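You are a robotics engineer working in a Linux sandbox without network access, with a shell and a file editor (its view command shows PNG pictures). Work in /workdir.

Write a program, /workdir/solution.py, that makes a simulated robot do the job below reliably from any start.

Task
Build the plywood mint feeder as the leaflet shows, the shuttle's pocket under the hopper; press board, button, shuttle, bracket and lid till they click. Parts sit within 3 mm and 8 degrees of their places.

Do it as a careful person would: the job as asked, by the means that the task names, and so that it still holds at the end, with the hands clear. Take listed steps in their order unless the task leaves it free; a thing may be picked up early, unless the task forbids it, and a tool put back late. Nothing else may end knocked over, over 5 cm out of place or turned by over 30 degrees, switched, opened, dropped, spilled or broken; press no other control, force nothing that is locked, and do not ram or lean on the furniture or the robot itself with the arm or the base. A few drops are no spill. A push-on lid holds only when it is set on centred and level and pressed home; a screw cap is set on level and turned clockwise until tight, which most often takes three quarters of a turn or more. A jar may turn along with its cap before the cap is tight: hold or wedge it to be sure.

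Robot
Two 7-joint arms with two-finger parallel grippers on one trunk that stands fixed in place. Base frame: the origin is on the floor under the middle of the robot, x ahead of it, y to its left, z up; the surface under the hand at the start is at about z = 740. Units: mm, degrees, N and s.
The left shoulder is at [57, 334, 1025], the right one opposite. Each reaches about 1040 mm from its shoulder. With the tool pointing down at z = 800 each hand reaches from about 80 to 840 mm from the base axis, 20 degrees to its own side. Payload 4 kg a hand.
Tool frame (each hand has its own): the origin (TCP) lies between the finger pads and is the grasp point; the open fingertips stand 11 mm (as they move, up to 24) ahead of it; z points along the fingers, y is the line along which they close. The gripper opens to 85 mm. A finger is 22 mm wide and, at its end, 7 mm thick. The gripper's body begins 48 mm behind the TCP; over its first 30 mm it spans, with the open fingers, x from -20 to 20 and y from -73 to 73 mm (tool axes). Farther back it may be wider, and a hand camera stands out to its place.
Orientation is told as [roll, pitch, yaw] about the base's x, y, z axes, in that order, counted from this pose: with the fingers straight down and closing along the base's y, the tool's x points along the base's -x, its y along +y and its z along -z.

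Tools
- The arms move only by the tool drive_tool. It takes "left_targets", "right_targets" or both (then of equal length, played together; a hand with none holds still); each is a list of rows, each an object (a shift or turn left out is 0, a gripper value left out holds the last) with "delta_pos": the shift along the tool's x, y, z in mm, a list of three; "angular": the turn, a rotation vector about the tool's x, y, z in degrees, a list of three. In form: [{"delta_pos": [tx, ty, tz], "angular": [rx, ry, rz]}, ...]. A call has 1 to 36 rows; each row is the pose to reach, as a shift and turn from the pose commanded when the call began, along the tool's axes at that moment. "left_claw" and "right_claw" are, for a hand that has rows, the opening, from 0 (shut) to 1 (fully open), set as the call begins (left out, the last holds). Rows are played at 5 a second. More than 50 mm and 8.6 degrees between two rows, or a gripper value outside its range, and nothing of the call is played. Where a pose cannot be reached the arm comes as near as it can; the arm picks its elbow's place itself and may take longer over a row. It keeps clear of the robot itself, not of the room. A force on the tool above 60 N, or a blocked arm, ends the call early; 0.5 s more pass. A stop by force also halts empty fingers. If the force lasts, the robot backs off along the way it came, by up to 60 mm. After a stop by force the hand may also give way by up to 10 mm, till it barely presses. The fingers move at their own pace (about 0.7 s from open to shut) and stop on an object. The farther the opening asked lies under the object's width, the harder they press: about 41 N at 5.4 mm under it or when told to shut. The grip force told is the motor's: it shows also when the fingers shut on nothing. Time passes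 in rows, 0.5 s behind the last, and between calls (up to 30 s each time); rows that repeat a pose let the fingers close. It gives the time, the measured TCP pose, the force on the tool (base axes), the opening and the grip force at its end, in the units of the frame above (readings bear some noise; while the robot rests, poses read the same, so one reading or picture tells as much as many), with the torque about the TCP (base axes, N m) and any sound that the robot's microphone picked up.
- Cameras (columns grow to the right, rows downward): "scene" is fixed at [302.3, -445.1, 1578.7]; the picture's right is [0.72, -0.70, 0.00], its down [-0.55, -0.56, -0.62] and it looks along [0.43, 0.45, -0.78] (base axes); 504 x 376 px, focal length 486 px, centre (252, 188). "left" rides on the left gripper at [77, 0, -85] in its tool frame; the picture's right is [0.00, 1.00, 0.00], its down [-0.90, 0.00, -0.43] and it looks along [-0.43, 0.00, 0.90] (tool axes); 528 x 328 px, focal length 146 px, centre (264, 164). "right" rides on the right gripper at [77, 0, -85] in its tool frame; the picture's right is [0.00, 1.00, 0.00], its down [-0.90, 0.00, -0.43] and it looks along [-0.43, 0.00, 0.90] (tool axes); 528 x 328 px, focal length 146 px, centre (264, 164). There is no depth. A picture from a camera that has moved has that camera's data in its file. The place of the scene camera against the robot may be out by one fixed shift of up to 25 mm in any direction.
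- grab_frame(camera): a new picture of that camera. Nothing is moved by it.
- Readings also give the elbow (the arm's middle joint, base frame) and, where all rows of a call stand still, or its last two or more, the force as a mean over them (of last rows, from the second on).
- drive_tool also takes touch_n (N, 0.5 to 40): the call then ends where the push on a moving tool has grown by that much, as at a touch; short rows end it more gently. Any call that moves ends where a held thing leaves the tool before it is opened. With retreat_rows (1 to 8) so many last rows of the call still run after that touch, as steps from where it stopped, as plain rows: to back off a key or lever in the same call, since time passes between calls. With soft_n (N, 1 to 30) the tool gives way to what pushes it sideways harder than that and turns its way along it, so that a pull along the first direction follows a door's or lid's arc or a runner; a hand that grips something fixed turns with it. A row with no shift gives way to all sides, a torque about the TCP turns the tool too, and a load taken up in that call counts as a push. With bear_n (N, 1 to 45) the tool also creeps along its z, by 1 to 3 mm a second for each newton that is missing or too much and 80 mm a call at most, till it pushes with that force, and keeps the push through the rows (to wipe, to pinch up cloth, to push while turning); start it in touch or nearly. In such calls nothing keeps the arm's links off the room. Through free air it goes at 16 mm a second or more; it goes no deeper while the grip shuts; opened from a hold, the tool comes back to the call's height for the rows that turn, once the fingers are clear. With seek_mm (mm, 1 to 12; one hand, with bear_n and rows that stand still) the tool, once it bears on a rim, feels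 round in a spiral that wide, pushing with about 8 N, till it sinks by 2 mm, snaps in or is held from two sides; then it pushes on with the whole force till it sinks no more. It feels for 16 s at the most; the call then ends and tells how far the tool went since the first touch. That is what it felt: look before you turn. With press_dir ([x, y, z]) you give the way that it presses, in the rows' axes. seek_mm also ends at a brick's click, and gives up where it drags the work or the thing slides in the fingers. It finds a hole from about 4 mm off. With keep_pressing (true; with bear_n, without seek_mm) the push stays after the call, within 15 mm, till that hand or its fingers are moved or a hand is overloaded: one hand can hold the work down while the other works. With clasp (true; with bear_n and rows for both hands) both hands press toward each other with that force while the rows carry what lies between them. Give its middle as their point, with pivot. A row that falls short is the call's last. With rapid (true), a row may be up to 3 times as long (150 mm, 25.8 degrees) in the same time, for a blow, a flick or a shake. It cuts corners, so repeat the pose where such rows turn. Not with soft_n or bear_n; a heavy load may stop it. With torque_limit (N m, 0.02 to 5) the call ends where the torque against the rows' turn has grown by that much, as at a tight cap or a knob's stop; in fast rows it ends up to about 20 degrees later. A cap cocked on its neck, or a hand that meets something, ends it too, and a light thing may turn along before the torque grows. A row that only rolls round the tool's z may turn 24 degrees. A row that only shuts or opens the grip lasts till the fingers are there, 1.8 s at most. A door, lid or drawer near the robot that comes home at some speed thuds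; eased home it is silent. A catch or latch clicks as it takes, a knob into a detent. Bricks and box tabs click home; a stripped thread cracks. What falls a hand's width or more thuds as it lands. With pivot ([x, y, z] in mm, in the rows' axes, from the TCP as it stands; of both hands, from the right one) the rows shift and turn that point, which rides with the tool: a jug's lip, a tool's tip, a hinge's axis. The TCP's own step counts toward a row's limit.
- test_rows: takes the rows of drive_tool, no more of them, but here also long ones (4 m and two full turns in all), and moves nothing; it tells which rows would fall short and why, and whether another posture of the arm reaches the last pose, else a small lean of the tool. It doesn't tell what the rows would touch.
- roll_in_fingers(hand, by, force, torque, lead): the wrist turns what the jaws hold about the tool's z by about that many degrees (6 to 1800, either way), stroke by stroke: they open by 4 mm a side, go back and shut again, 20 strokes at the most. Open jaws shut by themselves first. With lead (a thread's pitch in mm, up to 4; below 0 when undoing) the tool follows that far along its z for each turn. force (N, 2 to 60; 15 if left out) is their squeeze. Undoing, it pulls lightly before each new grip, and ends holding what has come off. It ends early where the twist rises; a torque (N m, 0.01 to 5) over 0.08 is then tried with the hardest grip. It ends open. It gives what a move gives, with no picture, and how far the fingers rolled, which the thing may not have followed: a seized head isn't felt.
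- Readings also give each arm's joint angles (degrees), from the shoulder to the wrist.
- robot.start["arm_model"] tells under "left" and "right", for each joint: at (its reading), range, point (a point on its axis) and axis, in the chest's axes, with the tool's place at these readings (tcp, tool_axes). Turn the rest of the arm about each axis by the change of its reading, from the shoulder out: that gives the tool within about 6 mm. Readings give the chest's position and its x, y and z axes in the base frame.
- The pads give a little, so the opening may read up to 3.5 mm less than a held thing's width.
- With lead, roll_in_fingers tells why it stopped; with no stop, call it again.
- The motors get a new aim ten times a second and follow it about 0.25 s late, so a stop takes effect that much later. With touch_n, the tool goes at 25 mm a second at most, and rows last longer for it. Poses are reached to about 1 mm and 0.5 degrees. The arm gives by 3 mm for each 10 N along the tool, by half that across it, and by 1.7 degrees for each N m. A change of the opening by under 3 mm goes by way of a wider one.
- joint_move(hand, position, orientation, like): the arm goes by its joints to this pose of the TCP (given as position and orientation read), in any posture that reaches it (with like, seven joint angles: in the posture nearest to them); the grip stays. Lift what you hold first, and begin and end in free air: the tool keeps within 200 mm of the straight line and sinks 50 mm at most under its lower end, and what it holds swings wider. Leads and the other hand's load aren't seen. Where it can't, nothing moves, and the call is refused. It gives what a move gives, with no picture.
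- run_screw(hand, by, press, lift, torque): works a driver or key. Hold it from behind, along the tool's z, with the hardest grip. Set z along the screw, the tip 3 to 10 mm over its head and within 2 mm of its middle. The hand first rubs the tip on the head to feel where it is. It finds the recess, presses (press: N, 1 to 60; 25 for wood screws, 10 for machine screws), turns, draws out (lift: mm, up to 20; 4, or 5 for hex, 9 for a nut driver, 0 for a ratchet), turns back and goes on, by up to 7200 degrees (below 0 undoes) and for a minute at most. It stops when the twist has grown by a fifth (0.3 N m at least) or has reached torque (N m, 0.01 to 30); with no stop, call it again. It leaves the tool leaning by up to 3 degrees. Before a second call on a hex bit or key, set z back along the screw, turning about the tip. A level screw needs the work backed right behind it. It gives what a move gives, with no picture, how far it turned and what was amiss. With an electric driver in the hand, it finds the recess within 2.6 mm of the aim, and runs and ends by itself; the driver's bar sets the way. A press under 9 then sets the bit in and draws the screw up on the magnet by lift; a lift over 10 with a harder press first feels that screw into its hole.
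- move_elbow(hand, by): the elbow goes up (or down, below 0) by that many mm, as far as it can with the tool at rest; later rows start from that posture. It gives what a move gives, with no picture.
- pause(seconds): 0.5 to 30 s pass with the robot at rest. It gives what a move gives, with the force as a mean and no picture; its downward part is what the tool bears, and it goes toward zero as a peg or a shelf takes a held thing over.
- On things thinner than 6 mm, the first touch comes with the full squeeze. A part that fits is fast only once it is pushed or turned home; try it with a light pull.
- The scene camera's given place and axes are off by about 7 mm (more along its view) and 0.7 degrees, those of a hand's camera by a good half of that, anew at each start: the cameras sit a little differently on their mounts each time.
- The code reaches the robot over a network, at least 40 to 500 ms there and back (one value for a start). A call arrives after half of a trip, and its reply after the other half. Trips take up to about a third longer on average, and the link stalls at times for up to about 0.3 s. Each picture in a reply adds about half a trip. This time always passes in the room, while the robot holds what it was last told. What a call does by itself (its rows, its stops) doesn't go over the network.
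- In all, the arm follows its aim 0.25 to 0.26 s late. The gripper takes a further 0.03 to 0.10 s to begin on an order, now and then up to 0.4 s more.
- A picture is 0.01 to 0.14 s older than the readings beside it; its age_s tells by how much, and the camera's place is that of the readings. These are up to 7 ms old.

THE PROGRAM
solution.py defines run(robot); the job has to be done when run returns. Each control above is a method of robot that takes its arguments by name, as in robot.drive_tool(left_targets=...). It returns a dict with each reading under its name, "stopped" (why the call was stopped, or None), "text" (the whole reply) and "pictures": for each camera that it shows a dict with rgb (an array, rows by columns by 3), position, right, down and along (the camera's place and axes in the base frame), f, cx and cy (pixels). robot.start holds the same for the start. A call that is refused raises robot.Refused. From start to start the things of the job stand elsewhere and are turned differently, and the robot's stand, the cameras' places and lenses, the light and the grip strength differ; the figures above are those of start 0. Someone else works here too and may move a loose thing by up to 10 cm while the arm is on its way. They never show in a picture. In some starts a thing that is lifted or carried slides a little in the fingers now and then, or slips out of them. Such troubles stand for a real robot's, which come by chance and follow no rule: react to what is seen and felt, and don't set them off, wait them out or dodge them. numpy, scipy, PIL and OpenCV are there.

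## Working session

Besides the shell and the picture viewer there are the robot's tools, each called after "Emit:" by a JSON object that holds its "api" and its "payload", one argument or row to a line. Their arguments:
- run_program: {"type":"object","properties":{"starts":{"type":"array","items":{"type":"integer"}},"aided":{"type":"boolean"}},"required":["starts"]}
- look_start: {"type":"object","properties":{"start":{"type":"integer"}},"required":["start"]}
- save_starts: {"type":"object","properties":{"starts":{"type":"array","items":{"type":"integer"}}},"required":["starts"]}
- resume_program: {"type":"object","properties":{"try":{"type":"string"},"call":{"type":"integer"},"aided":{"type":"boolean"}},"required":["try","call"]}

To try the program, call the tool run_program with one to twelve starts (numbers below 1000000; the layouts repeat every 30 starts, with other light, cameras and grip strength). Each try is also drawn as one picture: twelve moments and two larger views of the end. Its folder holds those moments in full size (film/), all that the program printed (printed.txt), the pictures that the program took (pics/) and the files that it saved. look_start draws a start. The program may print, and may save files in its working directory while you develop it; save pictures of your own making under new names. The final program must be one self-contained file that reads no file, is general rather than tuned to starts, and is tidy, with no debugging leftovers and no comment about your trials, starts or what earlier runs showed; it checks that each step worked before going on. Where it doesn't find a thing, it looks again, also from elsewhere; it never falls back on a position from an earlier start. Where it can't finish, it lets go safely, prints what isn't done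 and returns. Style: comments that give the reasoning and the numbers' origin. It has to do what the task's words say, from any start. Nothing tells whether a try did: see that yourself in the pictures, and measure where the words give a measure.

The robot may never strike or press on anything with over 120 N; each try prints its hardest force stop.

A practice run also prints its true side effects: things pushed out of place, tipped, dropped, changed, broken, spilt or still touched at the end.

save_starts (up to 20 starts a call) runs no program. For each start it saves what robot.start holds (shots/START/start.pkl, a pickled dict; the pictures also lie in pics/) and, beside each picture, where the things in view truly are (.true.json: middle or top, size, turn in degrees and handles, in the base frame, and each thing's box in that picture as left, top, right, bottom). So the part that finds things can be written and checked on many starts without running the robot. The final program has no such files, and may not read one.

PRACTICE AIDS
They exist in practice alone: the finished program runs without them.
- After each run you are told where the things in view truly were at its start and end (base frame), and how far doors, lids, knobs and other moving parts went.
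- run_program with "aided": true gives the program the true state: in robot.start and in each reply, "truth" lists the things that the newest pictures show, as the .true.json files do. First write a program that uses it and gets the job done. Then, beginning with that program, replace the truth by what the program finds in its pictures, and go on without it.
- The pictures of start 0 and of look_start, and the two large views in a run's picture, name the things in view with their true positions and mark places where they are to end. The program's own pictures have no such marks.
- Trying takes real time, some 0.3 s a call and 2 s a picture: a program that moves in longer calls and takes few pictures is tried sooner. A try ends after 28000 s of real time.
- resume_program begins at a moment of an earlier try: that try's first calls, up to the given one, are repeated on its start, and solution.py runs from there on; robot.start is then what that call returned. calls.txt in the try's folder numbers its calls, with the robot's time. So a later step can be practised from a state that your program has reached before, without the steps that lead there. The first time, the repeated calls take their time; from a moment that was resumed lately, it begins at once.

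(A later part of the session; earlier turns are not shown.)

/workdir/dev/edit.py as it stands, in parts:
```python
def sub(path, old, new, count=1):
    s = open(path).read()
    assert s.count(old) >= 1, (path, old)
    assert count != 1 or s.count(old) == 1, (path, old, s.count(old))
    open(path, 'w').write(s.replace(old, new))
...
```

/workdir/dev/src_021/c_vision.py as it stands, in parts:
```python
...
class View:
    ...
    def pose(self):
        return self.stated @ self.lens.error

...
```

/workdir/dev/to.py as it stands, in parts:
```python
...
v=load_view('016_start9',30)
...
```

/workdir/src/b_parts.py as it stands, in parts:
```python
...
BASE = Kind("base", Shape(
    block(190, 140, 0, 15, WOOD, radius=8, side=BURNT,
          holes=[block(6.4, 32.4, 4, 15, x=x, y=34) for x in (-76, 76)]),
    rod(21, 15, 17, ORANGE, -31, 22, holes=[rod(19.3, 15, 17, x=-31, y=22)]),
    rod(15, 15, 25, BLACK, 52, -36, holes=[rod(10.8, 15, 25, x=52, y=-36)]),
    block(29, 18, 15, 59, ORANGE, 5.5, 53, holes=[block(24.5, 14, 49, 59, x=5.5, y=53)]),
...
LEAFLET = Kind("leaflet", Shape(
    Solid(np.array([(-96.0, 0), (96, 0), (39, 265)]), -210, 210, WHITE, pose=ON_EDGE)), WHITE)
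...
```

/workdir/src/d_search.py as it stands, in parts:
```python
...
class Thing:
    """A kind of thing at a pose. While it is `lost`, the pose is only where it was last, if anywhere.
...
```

```bash
cd /workdir && cat src/d_search.py; cat dev/to.py dev/z_debug.py dev/lib.py dev/edit.py
```

```text
# ---------------------------------------------------------------------------
# Finding things
# ---------------------------------------------------------------------------

TABLE = 740.0  # the height of the mat, from the robot's data sheet
CELL = 4.0  # of the maps of the table, which cover all that the arms reach
MAP_X, MAP_Y = np.meshgrid(np.arange(120, 1160, CELL), np.arange(-760, 760, CELL), indexing="ij")


def cell_of(points):
    rows = np.clip(np.round((points[..., 0] - MAP_X[0, 0]) / CELL), 0, MAP_X.shape[0] - 1)
    columns = np.clip(np.round((points[..., 1] - MAP_Y[0, 0]) / CELL), 0, MAP_X.shape[1] - 1)
    return rows.astype(int), columns.astype(int)


class Thing:
    """A kind of thing at a pose. While it is `lost`, the pose is only where it was last, if anywhere.

    `seat` is its pose in the base's frame once it is built in. One that has `strayed` may have tumbled.
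    `moves` counts how often it has been set aside.
    """

    def __init__(self, kind, pose=None):
        self.kind, self.pose, self.seat = kind, pose, None
        self.lost, self.strayed, self.moves = pose is None, False, 0

    @property
    def body(self):
        return self.kind.shape, self.pose

    @property
    def middle(self):
        return apply(self.pose, self.kind.shape.centre)


def bodies(things):
    return [thing.body for thing in things]


@functools.lru_cache(64)
def height_of(shape, pose_bytes):
    eye = np.array([600.0, 0.0, 1e6])  # so far up that its rays are as good as plumb
    rays = unit(np.stack([MAP_X, MAP_Y, np.full(MAP_X.shape, TABLE)], -1).reshape(-1, 3) - eye)
    far = cast([(shape, np.frombuffer(pose_bytes).reshape(4, 4))], eye, rays)[0]
    return np.float32(np.maximum(eye[2] + rays[:, 2] * far, TABLE)).reshape(MAP_X.shape)


def height_map(things):
    heights = np.full(MAP_X.shape, TABLE, np.float32)
    for thing in things:
        heights = np.maximum(heights, height_of(thing.kind.shape, thing.pose.tobytes()))
    return heights


def colour_map(material, views, masks, heights):
    """How much the views agree that this material is at that height over each cell."""
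    points = np.stack([MAP_X, MAP_Y, heights + 0 * MAP_X], -1)
    total, weights = 0.0, 0.03  # a tenth of what a view from 270 mm weighs
    for view, mask in zip(views, masks):
        pixels = view.project(points)
        weight = view.sample(mask, pixels) * (view.focal / np.linalg.norm(points - view.pose[:3, 3], axis=2)) ** 2
        total, weights = total + weight * view.sample(view.shares[material], pixels), weights + weight
    return total / weights


def mat_area(views):
    """The cells of the mat, without a rim of 12 mm. Nothing beyond it belongs to the job."""
    green = colour_map(MAT, views, [view.unclaimed([]) for view in views], TABLE) > 0.4
    labels, count = ndimage.label(ndimage.binary_opening(green, iterations=3))
    area = np.zeros(MAP_X.shape, np.uint8)
    if count:
        largest = labels == 1 + np.argmax(np.bincount(labels.ravel())[1:])
        cv2.fillConvexPoly(area, cv2.convexHull(np.int32(np.argwhere(largest)[:, ::-1])), 1)
    return ndimage.binary_erosion(area, iterations=3)


def best_views(views, masks, point, radius, count):
    """The views that show the most of a ball there, and in the most detail."""
    ball = point + 0.6 * radius * np.r_[np.eye(3)[:2], -np.eye(3)[:2], np.zeros((1, 3))]
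    worth = [view.sample(mask, view.project(ball)[None]).mean() / np.linalg.norm(point - view.pose[:3, 3])
             for view, mask in zip(views, masks)]
    return [k for k in np.argsort(worth)[::-1][:count] if worth[k] > 0]


class Patch:
    """A small, coarse cut-out of a view, in which a drawn shape is slid over its colours."""

    def __init__(self, view, mask, point, kind, slides):
        self.view, self.kind = view, kind
        centre = view.project(point)
        ball = point + kind.shape.radius * unit(np.array(list(itertools.product((-1, 0, 1), repeat=3))))
        half = np.clip(np.abs(view.project(ball) - centre).max(), 4, 400)
        step = max(1.0, half / 18)
        moves = np.clip((view.project(point + slides) - centre) / step, -30, 30)
        inner = int(half / step) + 3
        spare = int(np.abs(moves).max()) + 2
        self.moves = moves + spare
        grid = centre + step * np.mgrid[-inner - spare:inner + spare + 1, -inner - spare:inner + spare + 1].T
        self.rays = view.rays(grid[spare:-spare, spare:-spare].reshape(-1, 2))
        self.side = 2 * inner + 1

        def cut(image):
            return view.sample(cv2.blur(image, (round(step), round(step))), grid)

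        self.mask = cut(mask)
        self.colours = {material: cut(view.shares[material] * mask)
                        for solid in kind.shape.solids for material in set(solid.materials)}

    def score(self, pose):
        """For each slide: the area whose colour fits, less that which doesn't and less the thing's
        own colour in a band around it. Also the whole area."""
        _, _, material, owner = cast([(self.kind.shape, pose)], self.view.pose[:3, 3], self.rays)
        material, inside = material.reshape(self.side, -1), np.uint8(owner == 0).reshape(self.side, -1)
        band = cv2.dilate(inside, np.ones((7, 7), np.uint8)) - cv2.dilate(inside, np.ones((3, 3), np.uint8))
        total = -0.5 * cv2.matchTemplate(self.mask, np.float32(inside), cv2.TM_CCORR)
        for each, colour in self.colours.items():
            stencil = 1.5 * inside * (material == each) - 0.7 * band * (each == self.kind.colour)
            total += cv2.matchTemplate(colour, np.float32(stencil), cv2.TM_CCORR)
        return self.view.sample(total, self.moves[None])[0], inside.sum()


def doubt_of(kind, pose, place, loose=False):
    """How far a pose may be out. What lies plainly as it was laid out has only three freedoms."""
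    plain = not loose and lean(pose) < 1.5 and kind not in (DECK, BRACKET, WALL)
    spin = kind.folds > 0 or not plain
    return np.array([place, place, 0, 0, 0, 2.0 * place * spin] if plain else
                    [place, place, 0.7 * place, 1.5 * place, 1.5 * place, 2.0 * place])


def merit(kind, pose, views, things):
    """One figure for what `match` gives. Right poses get over 0.4 in a close view. Only about two
    thirds of the clear tube's edges ever show, which is made up for."""
    edges, colours = match(kind.shape, pose, views, bodies(things))
    return edges * (0.4 + 0.6 * colours) * (1.5 if kind is TUBE else 1)


def refit(kind, pose, views, things, loose, doubt=4):
    """The pose near this one that the views bear out best, and its merit."""
    pose = fit(kind.shape, pose, views, doubt_of(kind, pose, doubt, loose), bodies(things),
               [max(2, share * doubt) for share in (2, 1.5, 1, 0.7, 0, 0)])
    return pose, merit(kind, pose, views, things)


def flipped(kind, pose, axis):
    """The pose after a half turn about the thing's own x, y or z axis."""
    return pose @ shift(*kind.shape.centre) @ turn(*180 * np.eye(3)[axis]) @ shift(*-kind.shape.centre)


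def lid_way_up(pose, view):
    """The lid's outline is the same upside down. Its top is evenly red, with the darkest spots at
    over 0.7 of the brightest; on its hollow side the inner wall brings that under 0.5."""
    top = apply(inv(pose), view.pose[:3, 3])[2] > LID.shape.centre[2]
    spots = np.concatenate([circle(radius) for radius in (5, 9, 12.5)])
    spots = apply(pose, np.c_[spots, np.full(len(spots), LID.shape.high[2] * top)])
    dark, bright = np.percentile(view.sample(view.rgb[..., 0], view.project(spots)[None]), [8, 85])
    return flipped(LID, pose, 0) if (dark < 0.6 * bright) == top else pose


def find_leaflet(views, area):
    """The leaflet is the largest pale patch on the mat, and its foot is that patch's long near edge."""
    pale = (colour_map(WHITE, views, [view.unclaimed([]) for view in views], TABLE) > 0.3) & area
    labels, count = ndimage.label(ndimage.binary_opening(ndimage.binary_closing(pale, iterations=2)))
    sizes = np.bincount(labels.ravel())[1:]
    if not count or sizes.max() * CELL ** 2 < 100 ** 2:
        return None
    cells = np.c_[MAP_X.ravel(), MAP_Y.ravel(), np.zeros(MAP_X.size)][labels.ravel() == 1 + sizes.argmax()]
    options = []
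    for yaw in range(-150, -29, 2):
        across, back, _ = apply(turn(z=-yaw), cells).T
        front = np.percentile(back, 0.5)
        foot = across[back < front + 20]
        middle = np.percentile(foot, [2, 98]).mean()
        options.append((len(foot), turn(z=yaw) @ shift(middle, front - LEAFLET.shape.low[1], TABLE)))
    pose = max(options, key=lambda option: option[0])[1]
    return fit(LEAFLET.shape, pose, views, (10, 10, 0, 0, 0, 3), reaches=(8, 5, 3))


def seeds(kind, views, masks, area, ground, fallen):
    """The cells over which the views show the most of the thing's colour."""
    shape = kind.shape
    marks = [(kind.colour, next(solid.centre[2] for solid in shape.solids if kind.colour in solid.materials))]
    if fallen:  # it lies low then, and the button may show nothing but its black back
        marks += [(kind.colour, 6.0)] + [(BLACK, 10.0)] * (kind is BUTTON)
    signs = np.max([ndimage.gaussian_filter(colour_map(colour, views, masks, ground + level) * area,
                                            min(0.35 * shape.radius, 50) / CELL) for colour, level in marks], axis=0)
    peaks = np.argwhere((signs == ndimage.maximum_filter(signs, size=5)) & (signs > max(0.25 * signs.max(), 0.01)))
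    return sorted(map(tuple, peaks), key=lambda cell: -signs[cell])[:4]


def guesses_at(kind, rest, foot, views, masks):
    """For each heading of the thing in that attitude: how well its colours fit near the foot, and where."""
    shape = kind.shape
    span = np.linspace(-1, 1, 21) * max(14, 0.5 * shape.radius)
    slides = np.stack(np.meshgrid(span, span, [0.0]), -1).reshape(-1, 3)
    middle = foot + apply(rest, shape.centre) * UP
    patches = [Patch(views[k], masks[k], middle, kind, slides) for k in best_views(views, masks, middle, shape.radius, 4)]
    level = lean(rest) < 1 or lean(rest) > 179
    for yaw in range(0, 360 if not level else 360 // kind.folds if kind.folds else 1, 12) if patches else ():
        pose = turn(z=yaw) @ rest
        pose = shift(*middle - apply(pose, shape.centre)) @ pose
        scores, areas = zip(*[patch.score(pose) for patch in patches])
        scores = np.sum(scores, axis=0) / (sum(areas) + 10)
        yield scores.max(), shift(*slides[scores.argmax()]) @ pose


def search(kind, views, things, area, falls=None):
    """The pose in the area that the views bear out best, and its merit; the things are known.

    The thing is taken to lie as it was laid out, or else in one of the attitudes `falls`, on the mat
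    or on top of other things.
    """
    shape, fallen = kind.shape, falls is not None
    masks = [view.unclaimed(things) for view in views]
    ground = ndimage.grey_opening(height_map(things), size=5) if fallen else np.full(MAP_X.shape, TABLE)
    guesses = []
    for cell in seeds(kind, views, masks, area, ground, fallen):
        for height, rest in itertools.product({TABLE, round(ground[cell])}, falls if fallen else kind.rests):
            guesses += guesses_at(kind, rest, np.array([MAP_X[cell], MAP_Y[cell], height]), views, masks)
    tried, best = [], (None, 0.0)
    for score, pose in sorted(guesses, key=lambda guess: -guess[0]):
        if len(tried) == (10 if fallen else 5) or score < 0.02:
            break
        if any(gap(pose, other)[0] < 0.4 * shape.radius and gap(pose, other)[1] < 18 for other in tried):
            continue
        tried.append(pose)
        middle = apply(pose, shape.centre)
        near = [views[k] for k in best_views(views, masks, middle, shape.radius, 6)]
        if near:
            wide = max(3.0, min(9.0, 0.12 * shape.radius * near[0].scale(middle)))
            pose = fit(shape, pose, near, doubt_of(kind, pose, 6, fallen), bodies(things),
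                       (wide, wide, 0.7 * wide, 3, 2, 2))
            best = max(best, (pose, merit(kind, pose, near, things)), key=lambda pair: pair[1])
    return best


def search_fallen(kind, views, things, area, best):
    """Improves on the best (pose, merit) so far, for a thing that may have fallen.

    A pose with more freedom always fits a little better, so each kind of pose has to beat the plainer
    ones by a margin: lying on a face, then leaning anyhow. At the end the thing's two ends, which may
    look alike from afar, are tried both ways.
    """
    for falls, enough in ((kind.rests + kind.falls, 0.6), (kind.leans, 0.5)):
        if best[1] < enough:
            pose, worth = search(kind, views, things, area, falls)
            if worth > best[1] + 0.08:
                best = pose, worth
    if best[0] is None or lean(best[0]) < 12:
        return best
    masks = [view.unclaimed(things) for view in views]
    near = [views[k] for k in best_views(views, masks, apply(best[0], kind.shape.centre), kind.shape.radius, 6)]
    poses = [best[0]] + [flipped(kind, best[0], axis) for axis in range(3)]
    return max((refit(kind, pose, near, things, True, 3) for pose in poses), key=lambda pair: pair[1])


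def bottom_of(kind, pose):
    return apply(pose, kind.shape.corners)[:, 2].min()


def on_mat(kind, pose):
    """Heights are only seen to about 2 mm: what comes that near to the mat is taken to touch it."""
    rise = bottom_of(kind, pose) - TABLE
    return shift(z=-rise) @ pose if rise < 2.5 else pose
exec(open('/workdir/dev/lib.py').read())
# to.py seed [kinds]: plans for fallen parts on the free mat; follows the plan till it is installed
v=load_view('016_start9',30)
class R: pass
r=R(); r.start=pickle.load(open('/workdir/shots/0/start.pkl','rb'))
def dbg(*a): pass
rng=np.random.default_rng(int(sys.argv[1]))
def topple(kind,pose):
    """nearest natural rest, downhill"""
    faces=ConvexHull(kind.shape.corners).equations; pose=pose.copy()
    for k in range(400):
        P=apply(pose,kind.shape.corners); w=apply(pose,kind.weight); best=None
        for a in range(0,360,20):
            T=turn(z=a)@turn(x=.7)@turn(z=-a)@pose; h=apply(T,kind.weight)[2]-apply(T,kind.shape.corners)[:,2].min()
            if best is None or h<best[0]: best=h,T
        if best[0]>w[2]-P[:,2].min()-1e-4: break
        pose=best[1]
    if lean(pose)<1.5: pose=swing(pose[:3,2],UP)@pose
    return kind.grounded(pose)
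def follow(job,thing,limit=6):
    kind=thing.kind; res=[]; done=[]
    job.take=lambda m: res.append(f"{m.arm.side[0]} p{m.pinch.cost:.1f} w{m.pinch.width:.0f} t{m.tilt:.0f}/{lean(m.take@TOOL_DOWN):.0f} c{m.cost:.1f}")
    def down(arm,goal,stays):
        thing.pose=goal if stays else shift(*apply(goal,kind.shape.centre)[:2],TABLE)@topple(kind,goal); res.append(f"-> {lean(goal):.0f}>{lean(thing.pose):.0f} |")
    job.set_down=down; job.install=lambda arm,step: done.append(1); job.base_handy=True
    for s in job.steps: s.host=None
    seats=[t.seat[:3,3] for t in job.kit if t.seat is not None]
    step=[s for s in job.steps if s.kind is kind and not any(np.linalg.norm(s.seat[:3,3]-p)<8 for p in seats)][0]
    try:
        for k in range(limit):
            job.build(step)
            if done: return ' '.join(res)+' OK'
    except Trouble as e: res.append(str(e))
    return ' '.join(res)+' FAIL'
if __name__=='__main__' and 'to.py' in sys.argv[0]:
  for kind in [KINDS[k] for k in sys.argv[2:]] or (LID,CUP,BUTTON,TUBE,SERVO,BOARD,SHUTTLE,BRACKET,DECK,WALL):
    for fall in kind.falls[:4]:
        job=Job(r); job.area=AREA
        for a in job.arms: a.pose=a.parking
        thing=Thing(kind,shift(rng.uniform(380,650),rng.choice([-1,1])*rng.uniform(200,300),TABLE)@turn(z=rng.uniform(0,360))@kind.grounded(fall))
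        job.kit=[t for t in v.things if (t.kind in (LEAFLET,BASE) or t.seat is not None) and t.kind is not kind]+[thing]
        job.base=[t for t in job.kit if t.kind is BASE][0]
        t0=time.time(); print(kind.name,round(lean(fall)),thing.middle[:2].round(),follow(job,thing),f"{time.time()-t0:.0f}s",flush=True)


# ---- debug helpers (development builds only) ----
import pickle as _pickle, atexit as _atexit
np.set_printoptions(precision=1, suppress=True, linewidth=220)
_D = dict(n=0, clock=0.0, calls=0, log=open("log.txt", "w"), job=None)
def dbg(text):
    print(f"[{_D['clock']:.0f}/{_D['calls']}] {text}", file=_D["log"], flush=True)
def dbg_start(job):
    _D["job"] = job
def dbg_extra(reply):
    if not reply: return ""
    known = ("clock", "left", "right", "chest", "text", "pictures", "truth", "arm_model")
    more = {k: v for k, v in reply.items() if not k.startswith(known) and v}
    lines = [l for l in reply["text"].split("\n") if not l.startswith(known) and not l.startswith(tuple(more))]
    return f"{more} {lines or ''}" if more or lines else ""
def dbg_call(control, reply):
    _D["calls"] += 1; _D["reply"] = reply
    if "left_finger_force" in reply: _D["ff"] = {s: reply[s + "_finger_force"] for s in ("left", "right")}
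    _D["clock"] = reply.get("clock", _D["clock"])
    if control != "drive_tool" and reply.get("heard"): dbg(f"    {control} heard {reply['heard']}")
    if reply.get("truth"): _D["truth"] = reply["truth"]
def dbg_reply(arm, reply, options, aim):
    miss = gap(arm.pose, aim)
    if "bear_n" not in options and (miss[0] > 7.5 or miss[1] > 2):
        dbg(f"    miss {arm.side} {(arm.pose - aim)[:3, 3]} {miss[1]:.1f} {options}")
    if "bear_n" not in options and dbg_extra(reply):
        dbg(f"    reply {arm.side} {options} F {arm.force} {dbg_extra(reply)}")
def dbg_view(job, view, tag, scene, others):
    _D["n"] += 1
    im = cv2.resize(np.clip(view.rgb[:, :, ::-1], 0, 255).astype("u1"), None, fx=2, fy=2, interpolation=cv2.INTER_CUBIC).copy()
    for i, (sh, T) in enumerate(scene):
        P, a, off, cl = view.edges(sh, T, scene[:i] + scene[i + 1:] + list(others), 2)
        for p, o, c in zip(view.project(P), off, cl):
            cv2.circle(im, tuple(((p + .5) * 2).astype(int)), 0, (255, 255, 0) if c * np.exp(-o * o) > .4 else (255, 0, 255), -1)
    cv2.putText(im, f"{_D['n']} {tag} t={_D['clock']:.0f}", (270, 20), 0, 0.6, (0, 255, 255), 1)
    cv2.imwrite(f"v{_D['n']:03d}_{tag}.jpg", im, [1, 92])
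    _pickle.dump(dict(rgb=np.float16(view.rgb), stated=view.stated, error=view.lens.error, tool=view.tool, focal=view.focal, middle=view.middle,
                      opening=[round(a.opening) for a in job.arms if a.lens is view.lens][0],
                      things=[(t.kind.name, t.pose, t.seat) for t in job.things if t.kind.name != 'hand'], truth=_D.get('truth'), poses=[T for _, T in scene],
                      lenses=[(a.lens.error, a.lens.mat) for a in job.arms]), open(f"v{_D['n']:03d}_{tag}.pkl", "wb"))
    _D["log"].write(f"(v{_D['n']})")
def dbg_restore(robot, path):
    d = _pickle.load(open(path, "rb"))
    robot.start["pictures"] = {s: robot.grab_frame(camera=s)["pictures"][s] for s in ("left", "right")}
    job = Job(robot)
    kinds = {k.name: k for k in (*SEARCH_ORDER, LEAFLET)}
    for name, pose, seat in d["things"]:
        t = next(t for t in job.kit if t.kind.name == name and t.lost); t.pose, t.seat, t.lost = pose, seat, False
        if t.kind is BASE: job.base = t
    job.area = (MAP_X > 285) & (MAP_X < 1010) & (np.abs(MAP_Y) < 600)
    for arm, (error, mat) in zip(job.arms, d.get("lenses", [(d["error"], None)] * 2)):
        arm.lens.error, arm.lens.mat = error, mat
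    return job
def dbg_truth(job, side, names):
    for t in job.robot.grab_frame(camera=side).get("truth", []):
        if any(n in t["name"] for n in names): print("   ", {k: v for k, v in t.items() if k not in ("box", "size")})
_NAMES = {'feeder base': BASE, 'micro servo': SERVO, 'catch cup': CUP, 'feeder wall': WALL, 'feeder deck': DECK, 'hopper tube': TUBE, 'feeder controller board': BOARD,
          'feed button': BUTTON, 'mint shuttle': SHUTTLE, 'hopper bracket': BRACKET, 'hopper lid': LID}
def dbg_off(kind, pose, axes=np.eye(3)):
    """truth minus belief"""
    ts = [t for t in _D.get("truth") or [] if _NAMES.get(t["name"]) is kind]
    if not ts or pose is None: return ""
    c = apply(pose, kind.shape.centre); t = min(ts, key=lambda t: np.linalg.norm(t["centre"] - c))
    dy = wrap((t["yaw"] - heading(pose)) * kind.folds) / max(kind.folds, 1)
    return f"<T {(t['centre'] - c) @ axes} y{dy:.0f} t{t['tilt']}/{lean(pose):.0f}>"
def dbg_last(): return _D.get("reply")
def dbg_grip(job, arm, view, tag, options, chosen):
    shape, first = arm.held.kind.shape, options[0][0]
    text = " | ".join(f"{'*' if o is chosen else ''}{o[1]:.2f} {apply(o[0], shape.centre) - apply(first, shape.centre)} {rotvec(o[0] @ inv(first))}" for o in options[1:])
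    dbg(f"  grip {tag} {arm.held.kind.name} o {arm.opening} f {_D.get('ff', {}).get(arm.side)} {options[0][1]:.2f} | {text} {dbg_off(arm.held.kind, view.tool @ arm.grip, view.tool[:3, :3])}")
    dbg_view(job, view, tag, [(shape, view.tool @ first)], bodies(job.others(arm.held)))
def dbg_final(job):
    truth = {}
    for cam in ("left", "right", "scene"):
        for t in job.arms[0].robot.grab_frame(camera=cam).get("truth", []): truth[t["name"], tuple(t["centre"])] = t
    _D["truth"] = list(truth.values())
    dbg("FINAL base " + dbg_off(BASE, job.base.pose))
    for step in job.steps:
        dbg(f"FINAL {step.kind.name} {step.part is not None} {dbg_off(step.kind, job.base.pose @ step.seat, job.base.pose[:3, :3])}")
import pickle,json,time,os,sys,glob
def _src(parts):
    s=''.join(open(f'/workdir/src/{p}.py').read() for p in parts)
    return s
exec(_src(sorted(os.path.basename(f)[:-3] for f in glob.glob('/workdir/src/?_*.py'))))
np.set_printoptions(precision=2,suppress=True,linewidth=200)
def load(run):
    lens={'left':Lens(),'right':Lens()}; out=[]
    for l in pickle.load(open(f'/workdir/runs/{run}/log.pkl','rb')):
        if l['cam']=='scene' or l['tag'].startswith('hand'): continue
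        T=np.eye(4); T[:3,3],T[:3,:3]=l['pose']
        v=View(l['pic'],lens[l['cam']],T,l['open']); v.tag=l['tag']; v.side=l['cam']; v.truth=l['truth']; v.raw=l['pic']['rgb']; out.append(v)
    return out
def draw(v,scene,s=2,centre=None,half=60,tag=''):
    im=cv2.resize(np.clip(v.rgb[:,:,::-1],0,255).astype('u1'),None,fx=s,fy=s,interpolation=cv2.INTER_CUBIC).copy()
    for i,(sh,T) in enumerate(scene):
        P,a,off,cl=v.edges(sh,T,scene[:i]+scene[i+1:],2)
        for p,o,c in zip(v.project(P),off,cl): cv2.circle(im,tuple(((p+.5)*s).astype(int)),0,(255,255,0) if c*np.exp(-o*o)>.4 else (255,0,255),-1)
    if centre is not None:
        c=(np.clip(v.project(np.array(centre)),0,v.size)*s).astype(int); b=int(half*s); im=cv2.copyMakeBorder(im,b,b,b,b,0)[c[1]:c[1]+2*b,c[0]:c[0]+2*b]
    im=np.ascontiguousarray(im); cv2.putText(im,tag or getattr(v,'tag',''),(3,12),0,0.45,(0,255,255),1)
    return im
def grid(ims,n):
    ims=list(ims)
    while len(ims)%n: ims.append(ims[0]*0)
    return np.vstack([np.hstack(ims[i:i+n]) for i in range(0,len(ims),n)])
NAMES={'feeder base':BASE,'micro servo':SERVO,'catch cup':CUP,'feeder wall':WALL,'feeder deck':DECK,'hopper tube':TUBE,'feeder controller board':BOARD,'feed button':BUTTON,'mint shuttle':SHUTTLE,'hopper bracket':BRACKET,'hopper lid':LID,'feeder leaflet':LEAFLET}
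def truth_pose(t,sign=-1):
    k=NAMES[t['name']]
    return shift(*t['centre'])@turn(z=t['yaw'])@turn(y=sign*t['tilt'])@shift(*-k.shape.centre)
KINDS={k.name:k for k in(LEAFLET,BASE,DECK,WALL,RACK,BOARD,STAND,CUP,TUBE,SHUTTLE,BRACKET,BUTTON,LID,SERVO,PAD)}
def load_view(run,n):
    d=pickle.load(open(glob.glob(f'/workdir/runs/{run}/v{n:03d}_*.pkl')[0],'rb'))
    v=View.__new__(View); v.lens=Lens(); v.lens.error=d['error']; v.tool=d['tool']; v.stated=d['stated']; v.hand=(hand_shape(int(np.clip(d['opening'],0,85))),d['tool'])
    v.focal,v.middle=d['focal'],d['middle']; v.rgb=np.float32(d['rgb']); v.size=np.array(v.rgb.shape[1::-1]); v.claims={}
    v.things=[]
    for name,pose,seat in d['things']:
        t=Thing(KINDS[name]); t.pose,t.seat,t.lost=pose,seat,False; v.things.append(t)
    v.truth=d['truth']; v.poses=d['poses']; v.tag=f'{run}:{n}'; v.d=d
    return v
def dummy_arms(s=0):
    class R: pass
    r=R(); r.start=pickle.load(open(f'/workdir/shots/{s}/start.pkl','rb')); return [Arm(r,s,collections.Counter()) for s in ('left','right')]
AREA=(MAP_X>285)&(MAP_X<1010)&(np.abs(MAP_Y)<600)
def last_view(run): return int(sorted(glob.glob(f'/workdir/runs/{run}/v*.pkl'))[-1].split('/v')[-1][:3])
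def top_map(things,path='/tmp/a.png',extra=()):
    h=height_map(things); im=cv2.applyColorMap(np.uint8(np.clip((h-TABLE)*2+(h>TABLE+.5)*60,0,255)),cv2.COLORMAP_TURBO)[::-1,::-1]
    im=cv2.resize(im,None,fx=2,fy=2,interpolation=0)
    for t in things: cv2.putText(im,t.kind.name[:7],(int((760-t.middle[1])/2),int((1160-t.middle[0])/2)),0,.35,(255,255,255),1)
    return im
def sub(path, old, new, count=1):
    s = open(path).read()
    assert s.count(old) >= 1, (path, old)
    assert count != 1 or s.count(old) == 1, (path, old, s.count(old))
    open(path, 'w').write(s.replace(old, new))
def cut(path, first, last, new):
    """replaces from `first` up to (not including) `last`; last=None: to the end"""
    s = open(path).read(); i = s.index(first); j = len(s) if last is None else s.index(last, i + 1)
    open(path, 'w').write(s[:i] + new + s[j:])
A, B, C, D, E, F, G = ['/workdir/src/%s.py' % n for n in ('a_geom', 'b_parts', 'c_vision', 'd_search', 'e_arm', 'f_plan', 'g_job')]
```

```bash
cd /workdir && cat src/c_vision.py
```

```text
# ---------------------------------------------------------------------------
# Pictures
# ---------------------------------------------------------------------------

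# The colours below are measured in pictures that were scaled to give the mat the first of them.
TYPICAL = np.array([(105, 125, 90), (180, 148, 89), (65, 50, 32), (165, 82, 26), (180, 52, 39),
                    (205, 202, 172), (42, 56, 110), (34, 84, 36), (45, 43, 33), (160, 155, 128),
                    (62, 61, 52), (140, 158, 123), (25, 25, 22)], float)  # of a face that looks up

# For each material, in light and in shade: the mean, spread and correlations of colour_features.
COLOUR_CLOUDS = (
    (MAT, (-0.15, -0.29, 4.78), (0.02, 0.03, 0.14), (0.22, 0.09, 0.19)),
    (WOOD, (0.18, -0.46, 4.98), (0.03, 0.04, 0.15), (-0.49, -0.25, 0.31)),
    (WOOD, (0.20, -0.47, 4.44), (0.04, 0.05, 0.19), (-0.44, -0.02, 0.07)),
    (BURNT, (0.21, -0.31, 4.18), (0.04, 0.06, 0.19), (-0.30, -0.09, 0.15)),
    (BURNT, (0.15, -0.41, 3.72), (0.14, 0.19, 0.33), (-0.61, -0.49, 0.27)),
    (ORANGE, (0.63, -0.90, 4.28), (0.10, 0.21, 0.33), (-0.75, -0.69, 0.56)),
    (RED, (1.03, -0.23, 4.46), (0.19, 0.06, 0.24), (-0.63, -0.62, 0.67)),
    (WHITE, (0.01, -0.16, 5.29), (0.03, 0.03, 0.16), (-0.22, -0.02, 0.20)),
    (BLUE, (-0.20, 0.46, 4.23), (0.12, 0.28, 0.33), (-0.84, 0.60, -0.47)),
    (GREEN, (-0.69, -0.64, 3.79), (0.25, 0.16, 0.42), (0.91, 0.70, 0.75)),
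    (BLACK, (0.04, -0.19, 3.97), (0.06, 0.07, 0.50), (-0.08, -0.05, 0.30)),
    (STEEL, (0.03, -0.17, 4.95), (0.05, 0.06, 0.43), (-0.48, -0.15, 0.51)),
    (GREY, (0.02, -0.12, 4.21), (0.03, 0.03, 0.18), (0.06, 0.01, 0.22)),
    (GLASS, (-0.11, -0.22, 4.63), (0.03, 0.04, 0.16), (0.40, 0.12, 0.20)),
)

# Gloss and shade make one material look like another; that counts for so much.
ALIKE = np.eye(HAND + 1, dtype=np.float32)
ALIKE[WOOD, BURNT] = ALIKE[BLACK, BURNT] = ALIKE[BURNT, GREY] = ALIKE[STEEL, GREY] = 0.5
ALIKE[BURNT, WOOD] = ALIKE[BLACK, STEEL] = ALIKE[WHITE, STEEL] = ALIKE[GREY, BLACK] = 0.7
ALIKE[BURNT, BLACK] = ALIKE[BLACK, GREY] = ALIKE[STEEL, WHITE] = 1.0
ALIKE[MAT, GLASS] = ALIKE[GLASS, MAT] = ALIKE[STEEL, BLACK] = 0.3


def colour_features(rgb):
    """Redness, blueness and brightness, as logarithms; the 12 tames the grain of dark pixels."""
    red, green, blue = np.moveaxis(np.log(rgb + 12.0), -1, 0)
    return np.stack([red - green, blue - green, (red + green + blue) / 3], -1)


def material_shares(rgb):
    """For each colour, how likely each material is."""
    features = colour_features(rgb).reshape(-1, 3).astype(np.float32)
    odds = np.zeros((HAND + 1, len(features)), np.float32)
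    for material, mean, spread, (a, b, c) in COLOUR_CLOUDS:
        cloud = np.outer(spread, spread) * [[1, a, b], [a, 1, c], [b, c, 1]]
        root = np.linalg.cholesky(np.linalg.inv(cloud)).astype(np.float32)
        far = (((features - np.float32(mean)) @ root) ** 2).sum(1)
        odds[material] += np.prod(np.diag(root)) * (1 + far / 8) ** -5.5  # Student's t, 8 degrees
    odds /= odds.sum(0) + 0.1  # the rest is for colours that nothing of the kit has
    return (ALIKE @ odds).reshape(len(ALIKE), *rgb.shape[:-1])


class Lens:
    """What is learnt about one hand's camera: the error of its mount and its colour of the mat."""

    def __init__(self):
        self.error = np.eye(4)
        self.mat = None


def picture_pose(picture):
    pose = shift(*picture["position"])
    u, _, v = np.linalg.svd(np.c_[picture["right"], picture["down"], picture["along"]])
    pose[:3, :3] = u @ v
    return pose


class View:
    """One picture of a hand's camera, in colours that are evened out by those of the mat."""

    def __init__(self, picture, lens, tool, opening):
        self.lens, self.tool, self.stated = lens, tool, picture_pose(picture)
        self.hand = (hand_shape(round(np.clip(opening, 0, 85))), tool)
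        self.focal, self.middle = picture["f"], np.array([picture["cx"], picture["cy"]]) - 0.5
        rgb = np.asarray(picture["rgb"], np.float32)
        self.size = np.array(rgb.shape[1::-1])
        self.rgb = rgb * np.float32(TYPICAL[MAT] / self.mat_colour(rgb))
        self.claims = {}

    def mat_colour(self, rgb):
        """The first picture is taken from high up, where the mat fills the middle of the view."""
        rows, columns = rgb.shape[:2]
        if self.lens.mat is None:
            middle = rgb[rows // 5:rows // 2, columns // 4:-columns // 4]
            self.lens.mat = np.median(middle.reshape(-1, 3), 0)
        sample = rgb[::4, ::4].reshape(-1, 3)
        off = np.abs(colour_features(sample) - colour_features(self.lens.mat))
        mat = sample[(off < (0.07, 0.1, 0.5)).all(1)]
        return np.median(mat, 0) if len(mat) > len(sample) // 20 else self.lens.mat

    @property
    def pose(self):
        return self.stated @ self.lens.error

    def project(self, points):
        """Pixels; what lies behind the camera comes out far outside the picture."""
        local = apply(inv(self.pose), points)
        pixels = local[..., :2] / np.maximum(local[..., 2:], 1) * self.focal + self.middle
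        return np.where(local[..., 2:] > 1, pixels, -1e4)

    def rays(self, pixels):
        local = np.c_[(pixels - self.middle) / self.focal, np.ones(len(pixels))]
        return unit(local) @ self.pose[:3, :3].T

    def cast(self, scene, pixels):
        return cast(scene, self.pose[:3, 3], self.rays(pixels))

    def scale(self, point):
        """Pixels for each mm at that point."""
        return self.focal / max(apply(inv(self.pose), point)[2], 20)

    def sample(self, image, pixels):
        pixels = np.float32(pixels)
        return cv2.remap(image, pixels[..., 0], pixels[..., 1], cv2.INTER_LINEAR)

    def render(self, scene):
        """Material and list index of what each pixel should show, in blocks of 2 x 2 pixels."""
        grid = np.stack(np.meshgrid(*[np.arange(0.5, n, 2) for n in self.size]), -1)
        _, _, material, owner = self.cast(scene, grid.reshape(-1, 2))
        return [cv2.resize(np.int16(image).reshape(grid.shape[:2]), tuple(self.size),
                           interpolation=cv2.INTER_NEAREST) for image in (material, owner)]

    def clear(self):
        """1 where the camera's own hand is not in the way. The links are only roughly known."""
        local = apply(inv(self.pose) @ self.tool, self.hand[0].corners)
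        mask, first = np.ones(self.size[::-1], np.uint8), 0
        for index, solid in enumerate(self.hand[0].solids):
            corners, first = local[first:first + len(solid.corners)], first + len(solid.corners)
            if corners[:, 2].min() > 1:
                outline = cv2.convexHull(np.int32(np.round(self.project(apply(self.tool, solid.corners)))))
                cv2.fillConvexPoly(mask, outline, 0)
                cv2.polylines(mask, [outline], True, 0, 3 if index < 4 else 9)
        mask[:4] = mask[-4:] = mask[:, :4] = mask[:, -4:] = 0
        return mask

    def shows(self, points):
        pixels = np.clip(np.round(self.project(points)), 0, self.size - 1).astype(int)
        return self.clear[pixels[..., 1], pixels[..., 0]] > 0

    def shares(self):
        return material_shares(self.rgb)

    def unclaimed(self, things):
        """1 where the picture shows something else than the hand and these things."""
        mask = self.clear.copy()
        for thing in things:
            key = (thing.kind.name, thing.pose.tobytes())
            if key not in self.claims:
                material, owner = self.render([thing.body])
                agrees = np.take_along_axis(self.shares, material[None], 0)[0] > 0.4
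                claim = (owner == 0) & (agrees | (thing.kind is LEAFLET))  # it pictures every part
                self.claims[key] = cv2.dilate(np.uint8(claim), np.ones((3, 3), np.uint8)) > 0
            mask[self.claims[key]] = 0
        return np.float32(mask)

    def expected_edges(self, shape, pose, others, spacing):
        """Points along the shape's edges that should show, each with the direction across the edge
        in the picture and the step in colour that is expected there."""
        edges, eye = shape.edges, apply(inv(pose), self.pose[:3, 3])
        facing = np.einsum("ij,ikj->ki", eye - edges[:, :2].mean(1), edges[:, 2:]) > 0
        sharp = (edges[:, 2] * edges[:, 3]).sum(1) < SMOOTH
        ends = apply(pose, edges[(facing[0] != facing[1]) | (sharp & facing[0]), :2])
        ends = ends[apply(inv(self.pose), ends)[..., 2].min(1) > 5]
        along = np.diff(self.project(ends), axis=1)[:, 0]
        lengths = np.minimum(np.linalg.norm(along, axis=1), 600) + 1e-6
        marks = np.arange(spacing / 2, lengths.sum(), spacing)
        which = np.searchsorted(np.cumsum(lengths), marks)
        back = (np.cumsum(lengths)[which] - marks) / lengths[which]
        points = ends[which, 1] + back[:, None] * (ends[which, 0] - ends[which, 1])
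        keep = self.shows(points)
        points, across = points[keep], unit(along[which][keep])[:, ::-1] * (-1, 1)
        # An edge counts if it is in front, and is the strongest within 1.5 pixels.
        beside = self.project(points) + np.array([-1.5, -0.2, 0.2, 1.5])[:, None, None] * across
        far, normal, material, owner = self.cast([(shape, pose), *others], beside.reshape(-1, 2))
        far, material, owner = far.reshape(4, -1), material.reshape(4, -1), owner.reshape(4, -1)
        normal = normal.reshape(4, -1, 3)
        same = (material[1:] == material[:-1]) & ((normal[1:] * normal[:-1]).sum(2) > SMOOTH)
        steps = np.diff(TYPICAL[material] * (0.65 + 0.35 * np.clip(normal[..., 2:], 0, 1)), axis=0)
        size = np.linalg.norm(steps, axis=2) * ~same
        distance = np.linalg.norm(points - self.pose[:3, 3], axis=1)
        own = np.where(owner[1:3] == 0, far[1:3], np.inf).min(0)
        keep = (np.abs(own - distance) < 2.5 + distance / self.focal) & (far[1:3].min(0) > own - 2) \
            & (size[1] > 14) & (same[::2] | (size[::2] + 20 < 0.9 * size[1])).all(0)
        return points[keep], across[keep], steps[1, keep]

    def edges(self, shape, pose, others, reach):
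        """The expected edge points with how far off, in pixels, and how clear each is in the picture."""
        spacing = np.clip(self.scale(apply(pose, shape.centre)) * shape.radius / 25, 1, 4)
        points, across, step = self.expected_edges(shape, pose, others, spacing)
        if not len(points):
            return points, across, np.zeros(0), np.zeros(0)
        places = np.arange(-reach - 1.5, reach + 1.51, 0.5)
        lines = self.project(points)[:, None] + places[:, None] * across[:, None]
        along = across[:, None, ::-1] * (1, -1)
        profile = sum(self.sample(self.rgb, lines + side * along) for side in (-0.7, 0, 0.7)) / 3
        rise, places = profile[:, 4:] - profile[:, :-4], places[2:-2]
        size = np.linalg.norm(rise, axis=2)
        peak = (size[:, 1:-1] >= size[:, :-2]) & (size[:, 1:-1] > size[:, 2:])
        fitting = (rise * unit(step)[:, None]).sum(2)[:, 1:-1] > 0.3 * size[:, 1:-1]
        # A step much stronger than the expected one is no better a match for that.
        strength = np.minimum(size[:, 1:-1] / np.clip(0.4 * np.linalg.norm(step, axis=1), 16, 45)[:, None], 1.5)
        merit = peak * fitting * strength * np.exp(-0.8 * (places[1:-1] / reach) ** 2)
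        rows, best = np.arange(len(points)), merit.argmax(1)
        before, at, after = (size[rows, best + k] for k in range(3))
        off = places[best + 1] + 0.25 * np.clip((before - after) / np.minimum(before - 2 * at + after, -1e-6), -1, 1)
        clarity = np.clip(1.5 * (peak * fitting * strength)[rows, best] - 0.3, 0, 1)
        return points, across, off, clarity


SMOOTH = 0.68  # faces that differ by under 47 degrees show no edge between them


def edge_equations(view, shape, pose, others, reach, axes):
    """Least squares for one view. The unknowns are the shift and turn of the shape about its centre,
    along `axes`, and those of the camera on its mount."""
    points, across, off, clarity = view.edges(shape, pose, others, reach)
    local = apply(inv(view.pose), points)
    # How a pixel moves across its edge as the point moves in the camera's frame.
    rate = np.c_[across, -(across * local[:, :2]).sum(1) / local[:, 2]] * view.focal / local[:, 2:]
    moved, lever = rate @ view.pose[:3, :3].T @ axes, (points - apply(pose, shape.centre)) @ axes
    slope = np.c_[moved, np.radians(np.cross(lever, moved)), -rate, -np.radians(np.cross(local, rate))]
    # Neighbouring points share their errors: a view is worth 60 points of 0.3 pixels at most.
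    weight = clarity / (1 + (off / max(0.4, reach / 3)) ** 2) / 0.3 ** 2 * 60 / (60 + len(off))
    return slope.T @ (slope * weight[:, None]), slope.T @ (weight * off)


def nudged(shape, pose, change, axes):
    frame = shift(*apply(pose, shape.centre))
    frame[:3, :3] = axes
    return frame @ twist(change) @ inv(frame) @ pose


def fit(shape, pose, views, doubt, others=(), reaches=(6, 4, 3, 2, 2), axes=np.eye(3)):
    """Moves the pose till the shape's edges lie on those in the views.

    `doubt` is how far the given pose may be out, in shifts along and turns about `axes`. Each
    round looks for the edges within its reach, in pixels.
    """
    trust, change = np.maximum(doubt, 1e-3) ** -2.0, np.zeros(6)
    for reach in reaches:
        system, pull, now = np.diag(trust), -trust * change, nudged(shape, pose, change, axes)
        for view in views:
            matrix, vector = edge_equations(view, shape, now, others, reach, axes)
            system, pull = system + matrix[:6, :6], pull + vector[:6]
        change += np.linalg.solve(system, pull)
    return nudged(shape, pose, change, axes)


def calibrate(things, doubts, views, reaches):
    """Fits the things and the mounts of the cameras together. A mount may be out by some 5 mm and
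    0.4 degrees; that shows because the views look at the same things from many sides."""
    lenses = list(dict.fromkeys(view.lens for view in views))
    trust = np.maximum(np.concatenate([*doubts, *[(5, 5, 5, 0.4, 0.4, 0.4)] * len(lenses)]), 1e-3) ** -2.0
    firsts, count = [thing.pose for thing in things], len(things)
    change = np.array([np.zeros(6)] * count + [np.r_[each.error[:3, 3], rotvec(each.error)] for each in lenses])
    for reach in reaches:
        system, pull = np.diag(trust), -trust * change.ravel()
        for (k, thing), view in itertools.product(enumerate(things), views):
            others = [other.body for other in things if other is not thing]
            matrix, vector = edge_equations(view, *thing.body, others, reach, np.eye(3))
            rows = np.r_[6 * k + np.arange(6), 6 * (count + lenses.index(view.lens)) + np.arange(6)]
            system[np.ix_(rows, rows)] += matrix
            pull[rows] += vector
        change += np.linalg.solve(system, pull).reshape(-1, 6)
        for thing, first, six in zip(things, firsts, change):
            thing.pose = nudged(thing.kind.shape, first, six, np.eye(3))
        for lens, six in zip(lenses, change[count:]):
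            lens.error = twist(six)


def match(shape, pose, views, others=()):
    """How well the views bear the pose out, from 0 to 1: by the edges found in their places and by
    the colours between them."""
    found = count = alike = area = 0.0
    for view in views:
        _, _, off, clarity = view.edges(shape, pose, others, 2)
        found, count = found + (clarity * np.exp(-off ** 2)).sum(), count + len(off)
        corners = np.clip(view.project(apply(pose, shape.corners)), 0, view.size - 1)
        low, high = np.int32(corners.min(0)), np.int32(corners.max(0)) + 1
        step = max(1, int((high - low).max()) // 50)
        pixels = np.mgrid[low[0]:high[0]:step, low[1]:high[1]:step].reshape(2, -1).T
        pixels = pixels[view.clear[pixels[:, 1], pixels[:, 0]] > 0]
        _, _, material, owner = view.cast([(shape, pose), *others], pixels)
        own = owner == 0
        shares = material_shares(view.rgb[pixels[own, 1], pixels[own, 0]])
        alike += shares[material[own], np.arange(own.sum())].sum() * step ** 2
        area += own.sum() * step ** 2
    return found / (count + 5), alike / (area + 5)
```

```bash
cd /workdir && cat > /tmp/p.py <<'EOF'
exec(open('/workdir/dev/edit.py').read())
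sub('/workdir/dev/to.py',"""        job.kit=[t for t in v.things if (t.kind in (LEAFLET,BASE) or t.seat is not None) and t.kind is not kind]+[thing]
        job.base=[t for t in job.kit if t.kind is BASE][0]
""","""        job.kit=[t for t in v.things if t.kind in (LEAFLET,BASE)]+[thing]
        job.base=[t for t in job.kit if t.kind is BASE][0]
        for s in job.steps:
            if s.kind is kind: break
            t=Thing(s.kind,job.base.pose@s.seat); t.seat=s.seat; job.kit.append(t)
""")
EOF
python3 /tmp/p.py; export OMP_NUM_THREADS=1; (timeout 550 python3 dev/to.py 1 board wall > /tmp/o1.txt 2>&1 &  timeout 550 python3 dev/to.py 2 lid cup button tube servo > /tmp/o2.txt 2>&1; wait); cat /tmp/o1.txt /tmp/o2.txt
```

```text
board 180 [518. 214.] l p1.5 w54 t135/45 c4.1 -> 70>0 | l p0.0 w54 t0/0 c0.7 OK 6s
board 91 [464. 242.] l p4.1 w12 t77/29 c5.2 -> 30>0 | l p0.0 w54 t15/15 c0.7 OK 8s
board 91 [490. 203.] l p3.9 w11 t76/15 c4.9 -> 30>0 | l p0.0 w54 t0/0 c0.8 OK 5s
board 90 [525. 233.] l p0.0 w54 t60/30 c1.4 -> 30>0 | l p0.0 w54 t0/0 c0.7 OK 9s
wall 90 [ 462. -213.] r p1.5 w58 t45/45 c3.3 OK 0s
wall 90 [ 435. -226.] r p0.0 w6 t45/45 c2.0 OK 0s
wall 157 [ 456. -298.] r p0.0 w6 t135/22 c0.8 -> 157>157 | r p0.0 w6 t135/22 c0.8 -> 157>157 | r p0.0 w6 t135/22 c0.8 -> 157>157 | r p0.0 w6 t135/22 c0.8 -> 157>157 | r p0.0 w6 t135/22 c1.0 -> 157>157 | r p0.0 w6 t135/22 c0.9 -> 157>157 | FAIL 37s
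wall 180 [ 576. -254.] r p0.0 w6 t165/15 c1.4 -> 180>180 | r p0.0 w6 t165/15 c1.4 -> 180>180 | r p0.0 w6 t165/15 c1.4 -> 180>180 | r p0.0 w6 t165/15 c1.5 -> 180>180 | r p0.0 w6 t165/15 c1.4 -> 180>180 | r p0.0 w6 t165/15 c1.4 -> 180>180 | FAIL 53s
lid 180 [ 451. -281.] r p0.0 w34 t135/45 c1.9 -> 70>0 | r p0.0 w34 t0/0 c0.9 OK 12s
lid 90 [ 542. -273.] r p0.0 w34 t60/30 c1.1 -> 30>0 | r p0.0 w34 t0/0 c0.8 OK 12s
cup 180 [395. 266.] l p0.0 w45 t135/45 c1.8 -> 70>80 | l p0.0 w45 t30/50 c1.9 -> 0>0 | l p0.0 w45 t0/0 c0.6 OK 9s
cup 80 [ 421. -243.] r p0.0 w45 t45/35 c1.4 -> 0>0 | r p0.0 w45 t0/0 c0.6 OK 3s
button 180 [ 494. -297.] r p0.0 w31 t135/45 c1.8 -> 90>90 | r p0.0 w31 t45/45 c2.6 -> 0>0 | r p0.0 w31 t0/0 c1.6 OK 15s
button 62 [486. 219.] l p0.0 w31 t15/47 c3.6 OK 0s
button 90 [518. 278.] l p0.0 w31 t60/30 c2.5 -> 30>0 | l p0.0 w31 t0/0 c1.6 OK 8s
tube 90 [630. 247.] l p0.0 w28 t60/30 c1.5 -> 0>0 | l p0.0 w28 t0/0 c0.7 OK 6s
tube 180 [ 409. -220.] r p1.5 w28 t120/60 c4.9 -> 55>90 | r p0.0 w28 t60/30 c1.5 -> 0>0 | r p0.0 w28 t0/0 c0.6 OK 17s
servo 90 [ 564. -285.] r p1.5 w32 t45/45 c4.1 -> 0>0 | r p0.0 w12 t0/0 c0.6 OK 1s
servo 90 [490. 259.] l p1.5 w32 t45/45 c4.0 -> 0>0 | l p0.0 w12 t0/0 c0.6 OK 1s
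servo 74 [498. 289.] l p0.0 w12 t15/59 c3.2 OK 0s
servo 140 [ 604. -269.] r p0.0 w12 t75/65 c3.6 -> 30>0 | r p0.0 w12 t0/0 c0.6 OK 4s
```

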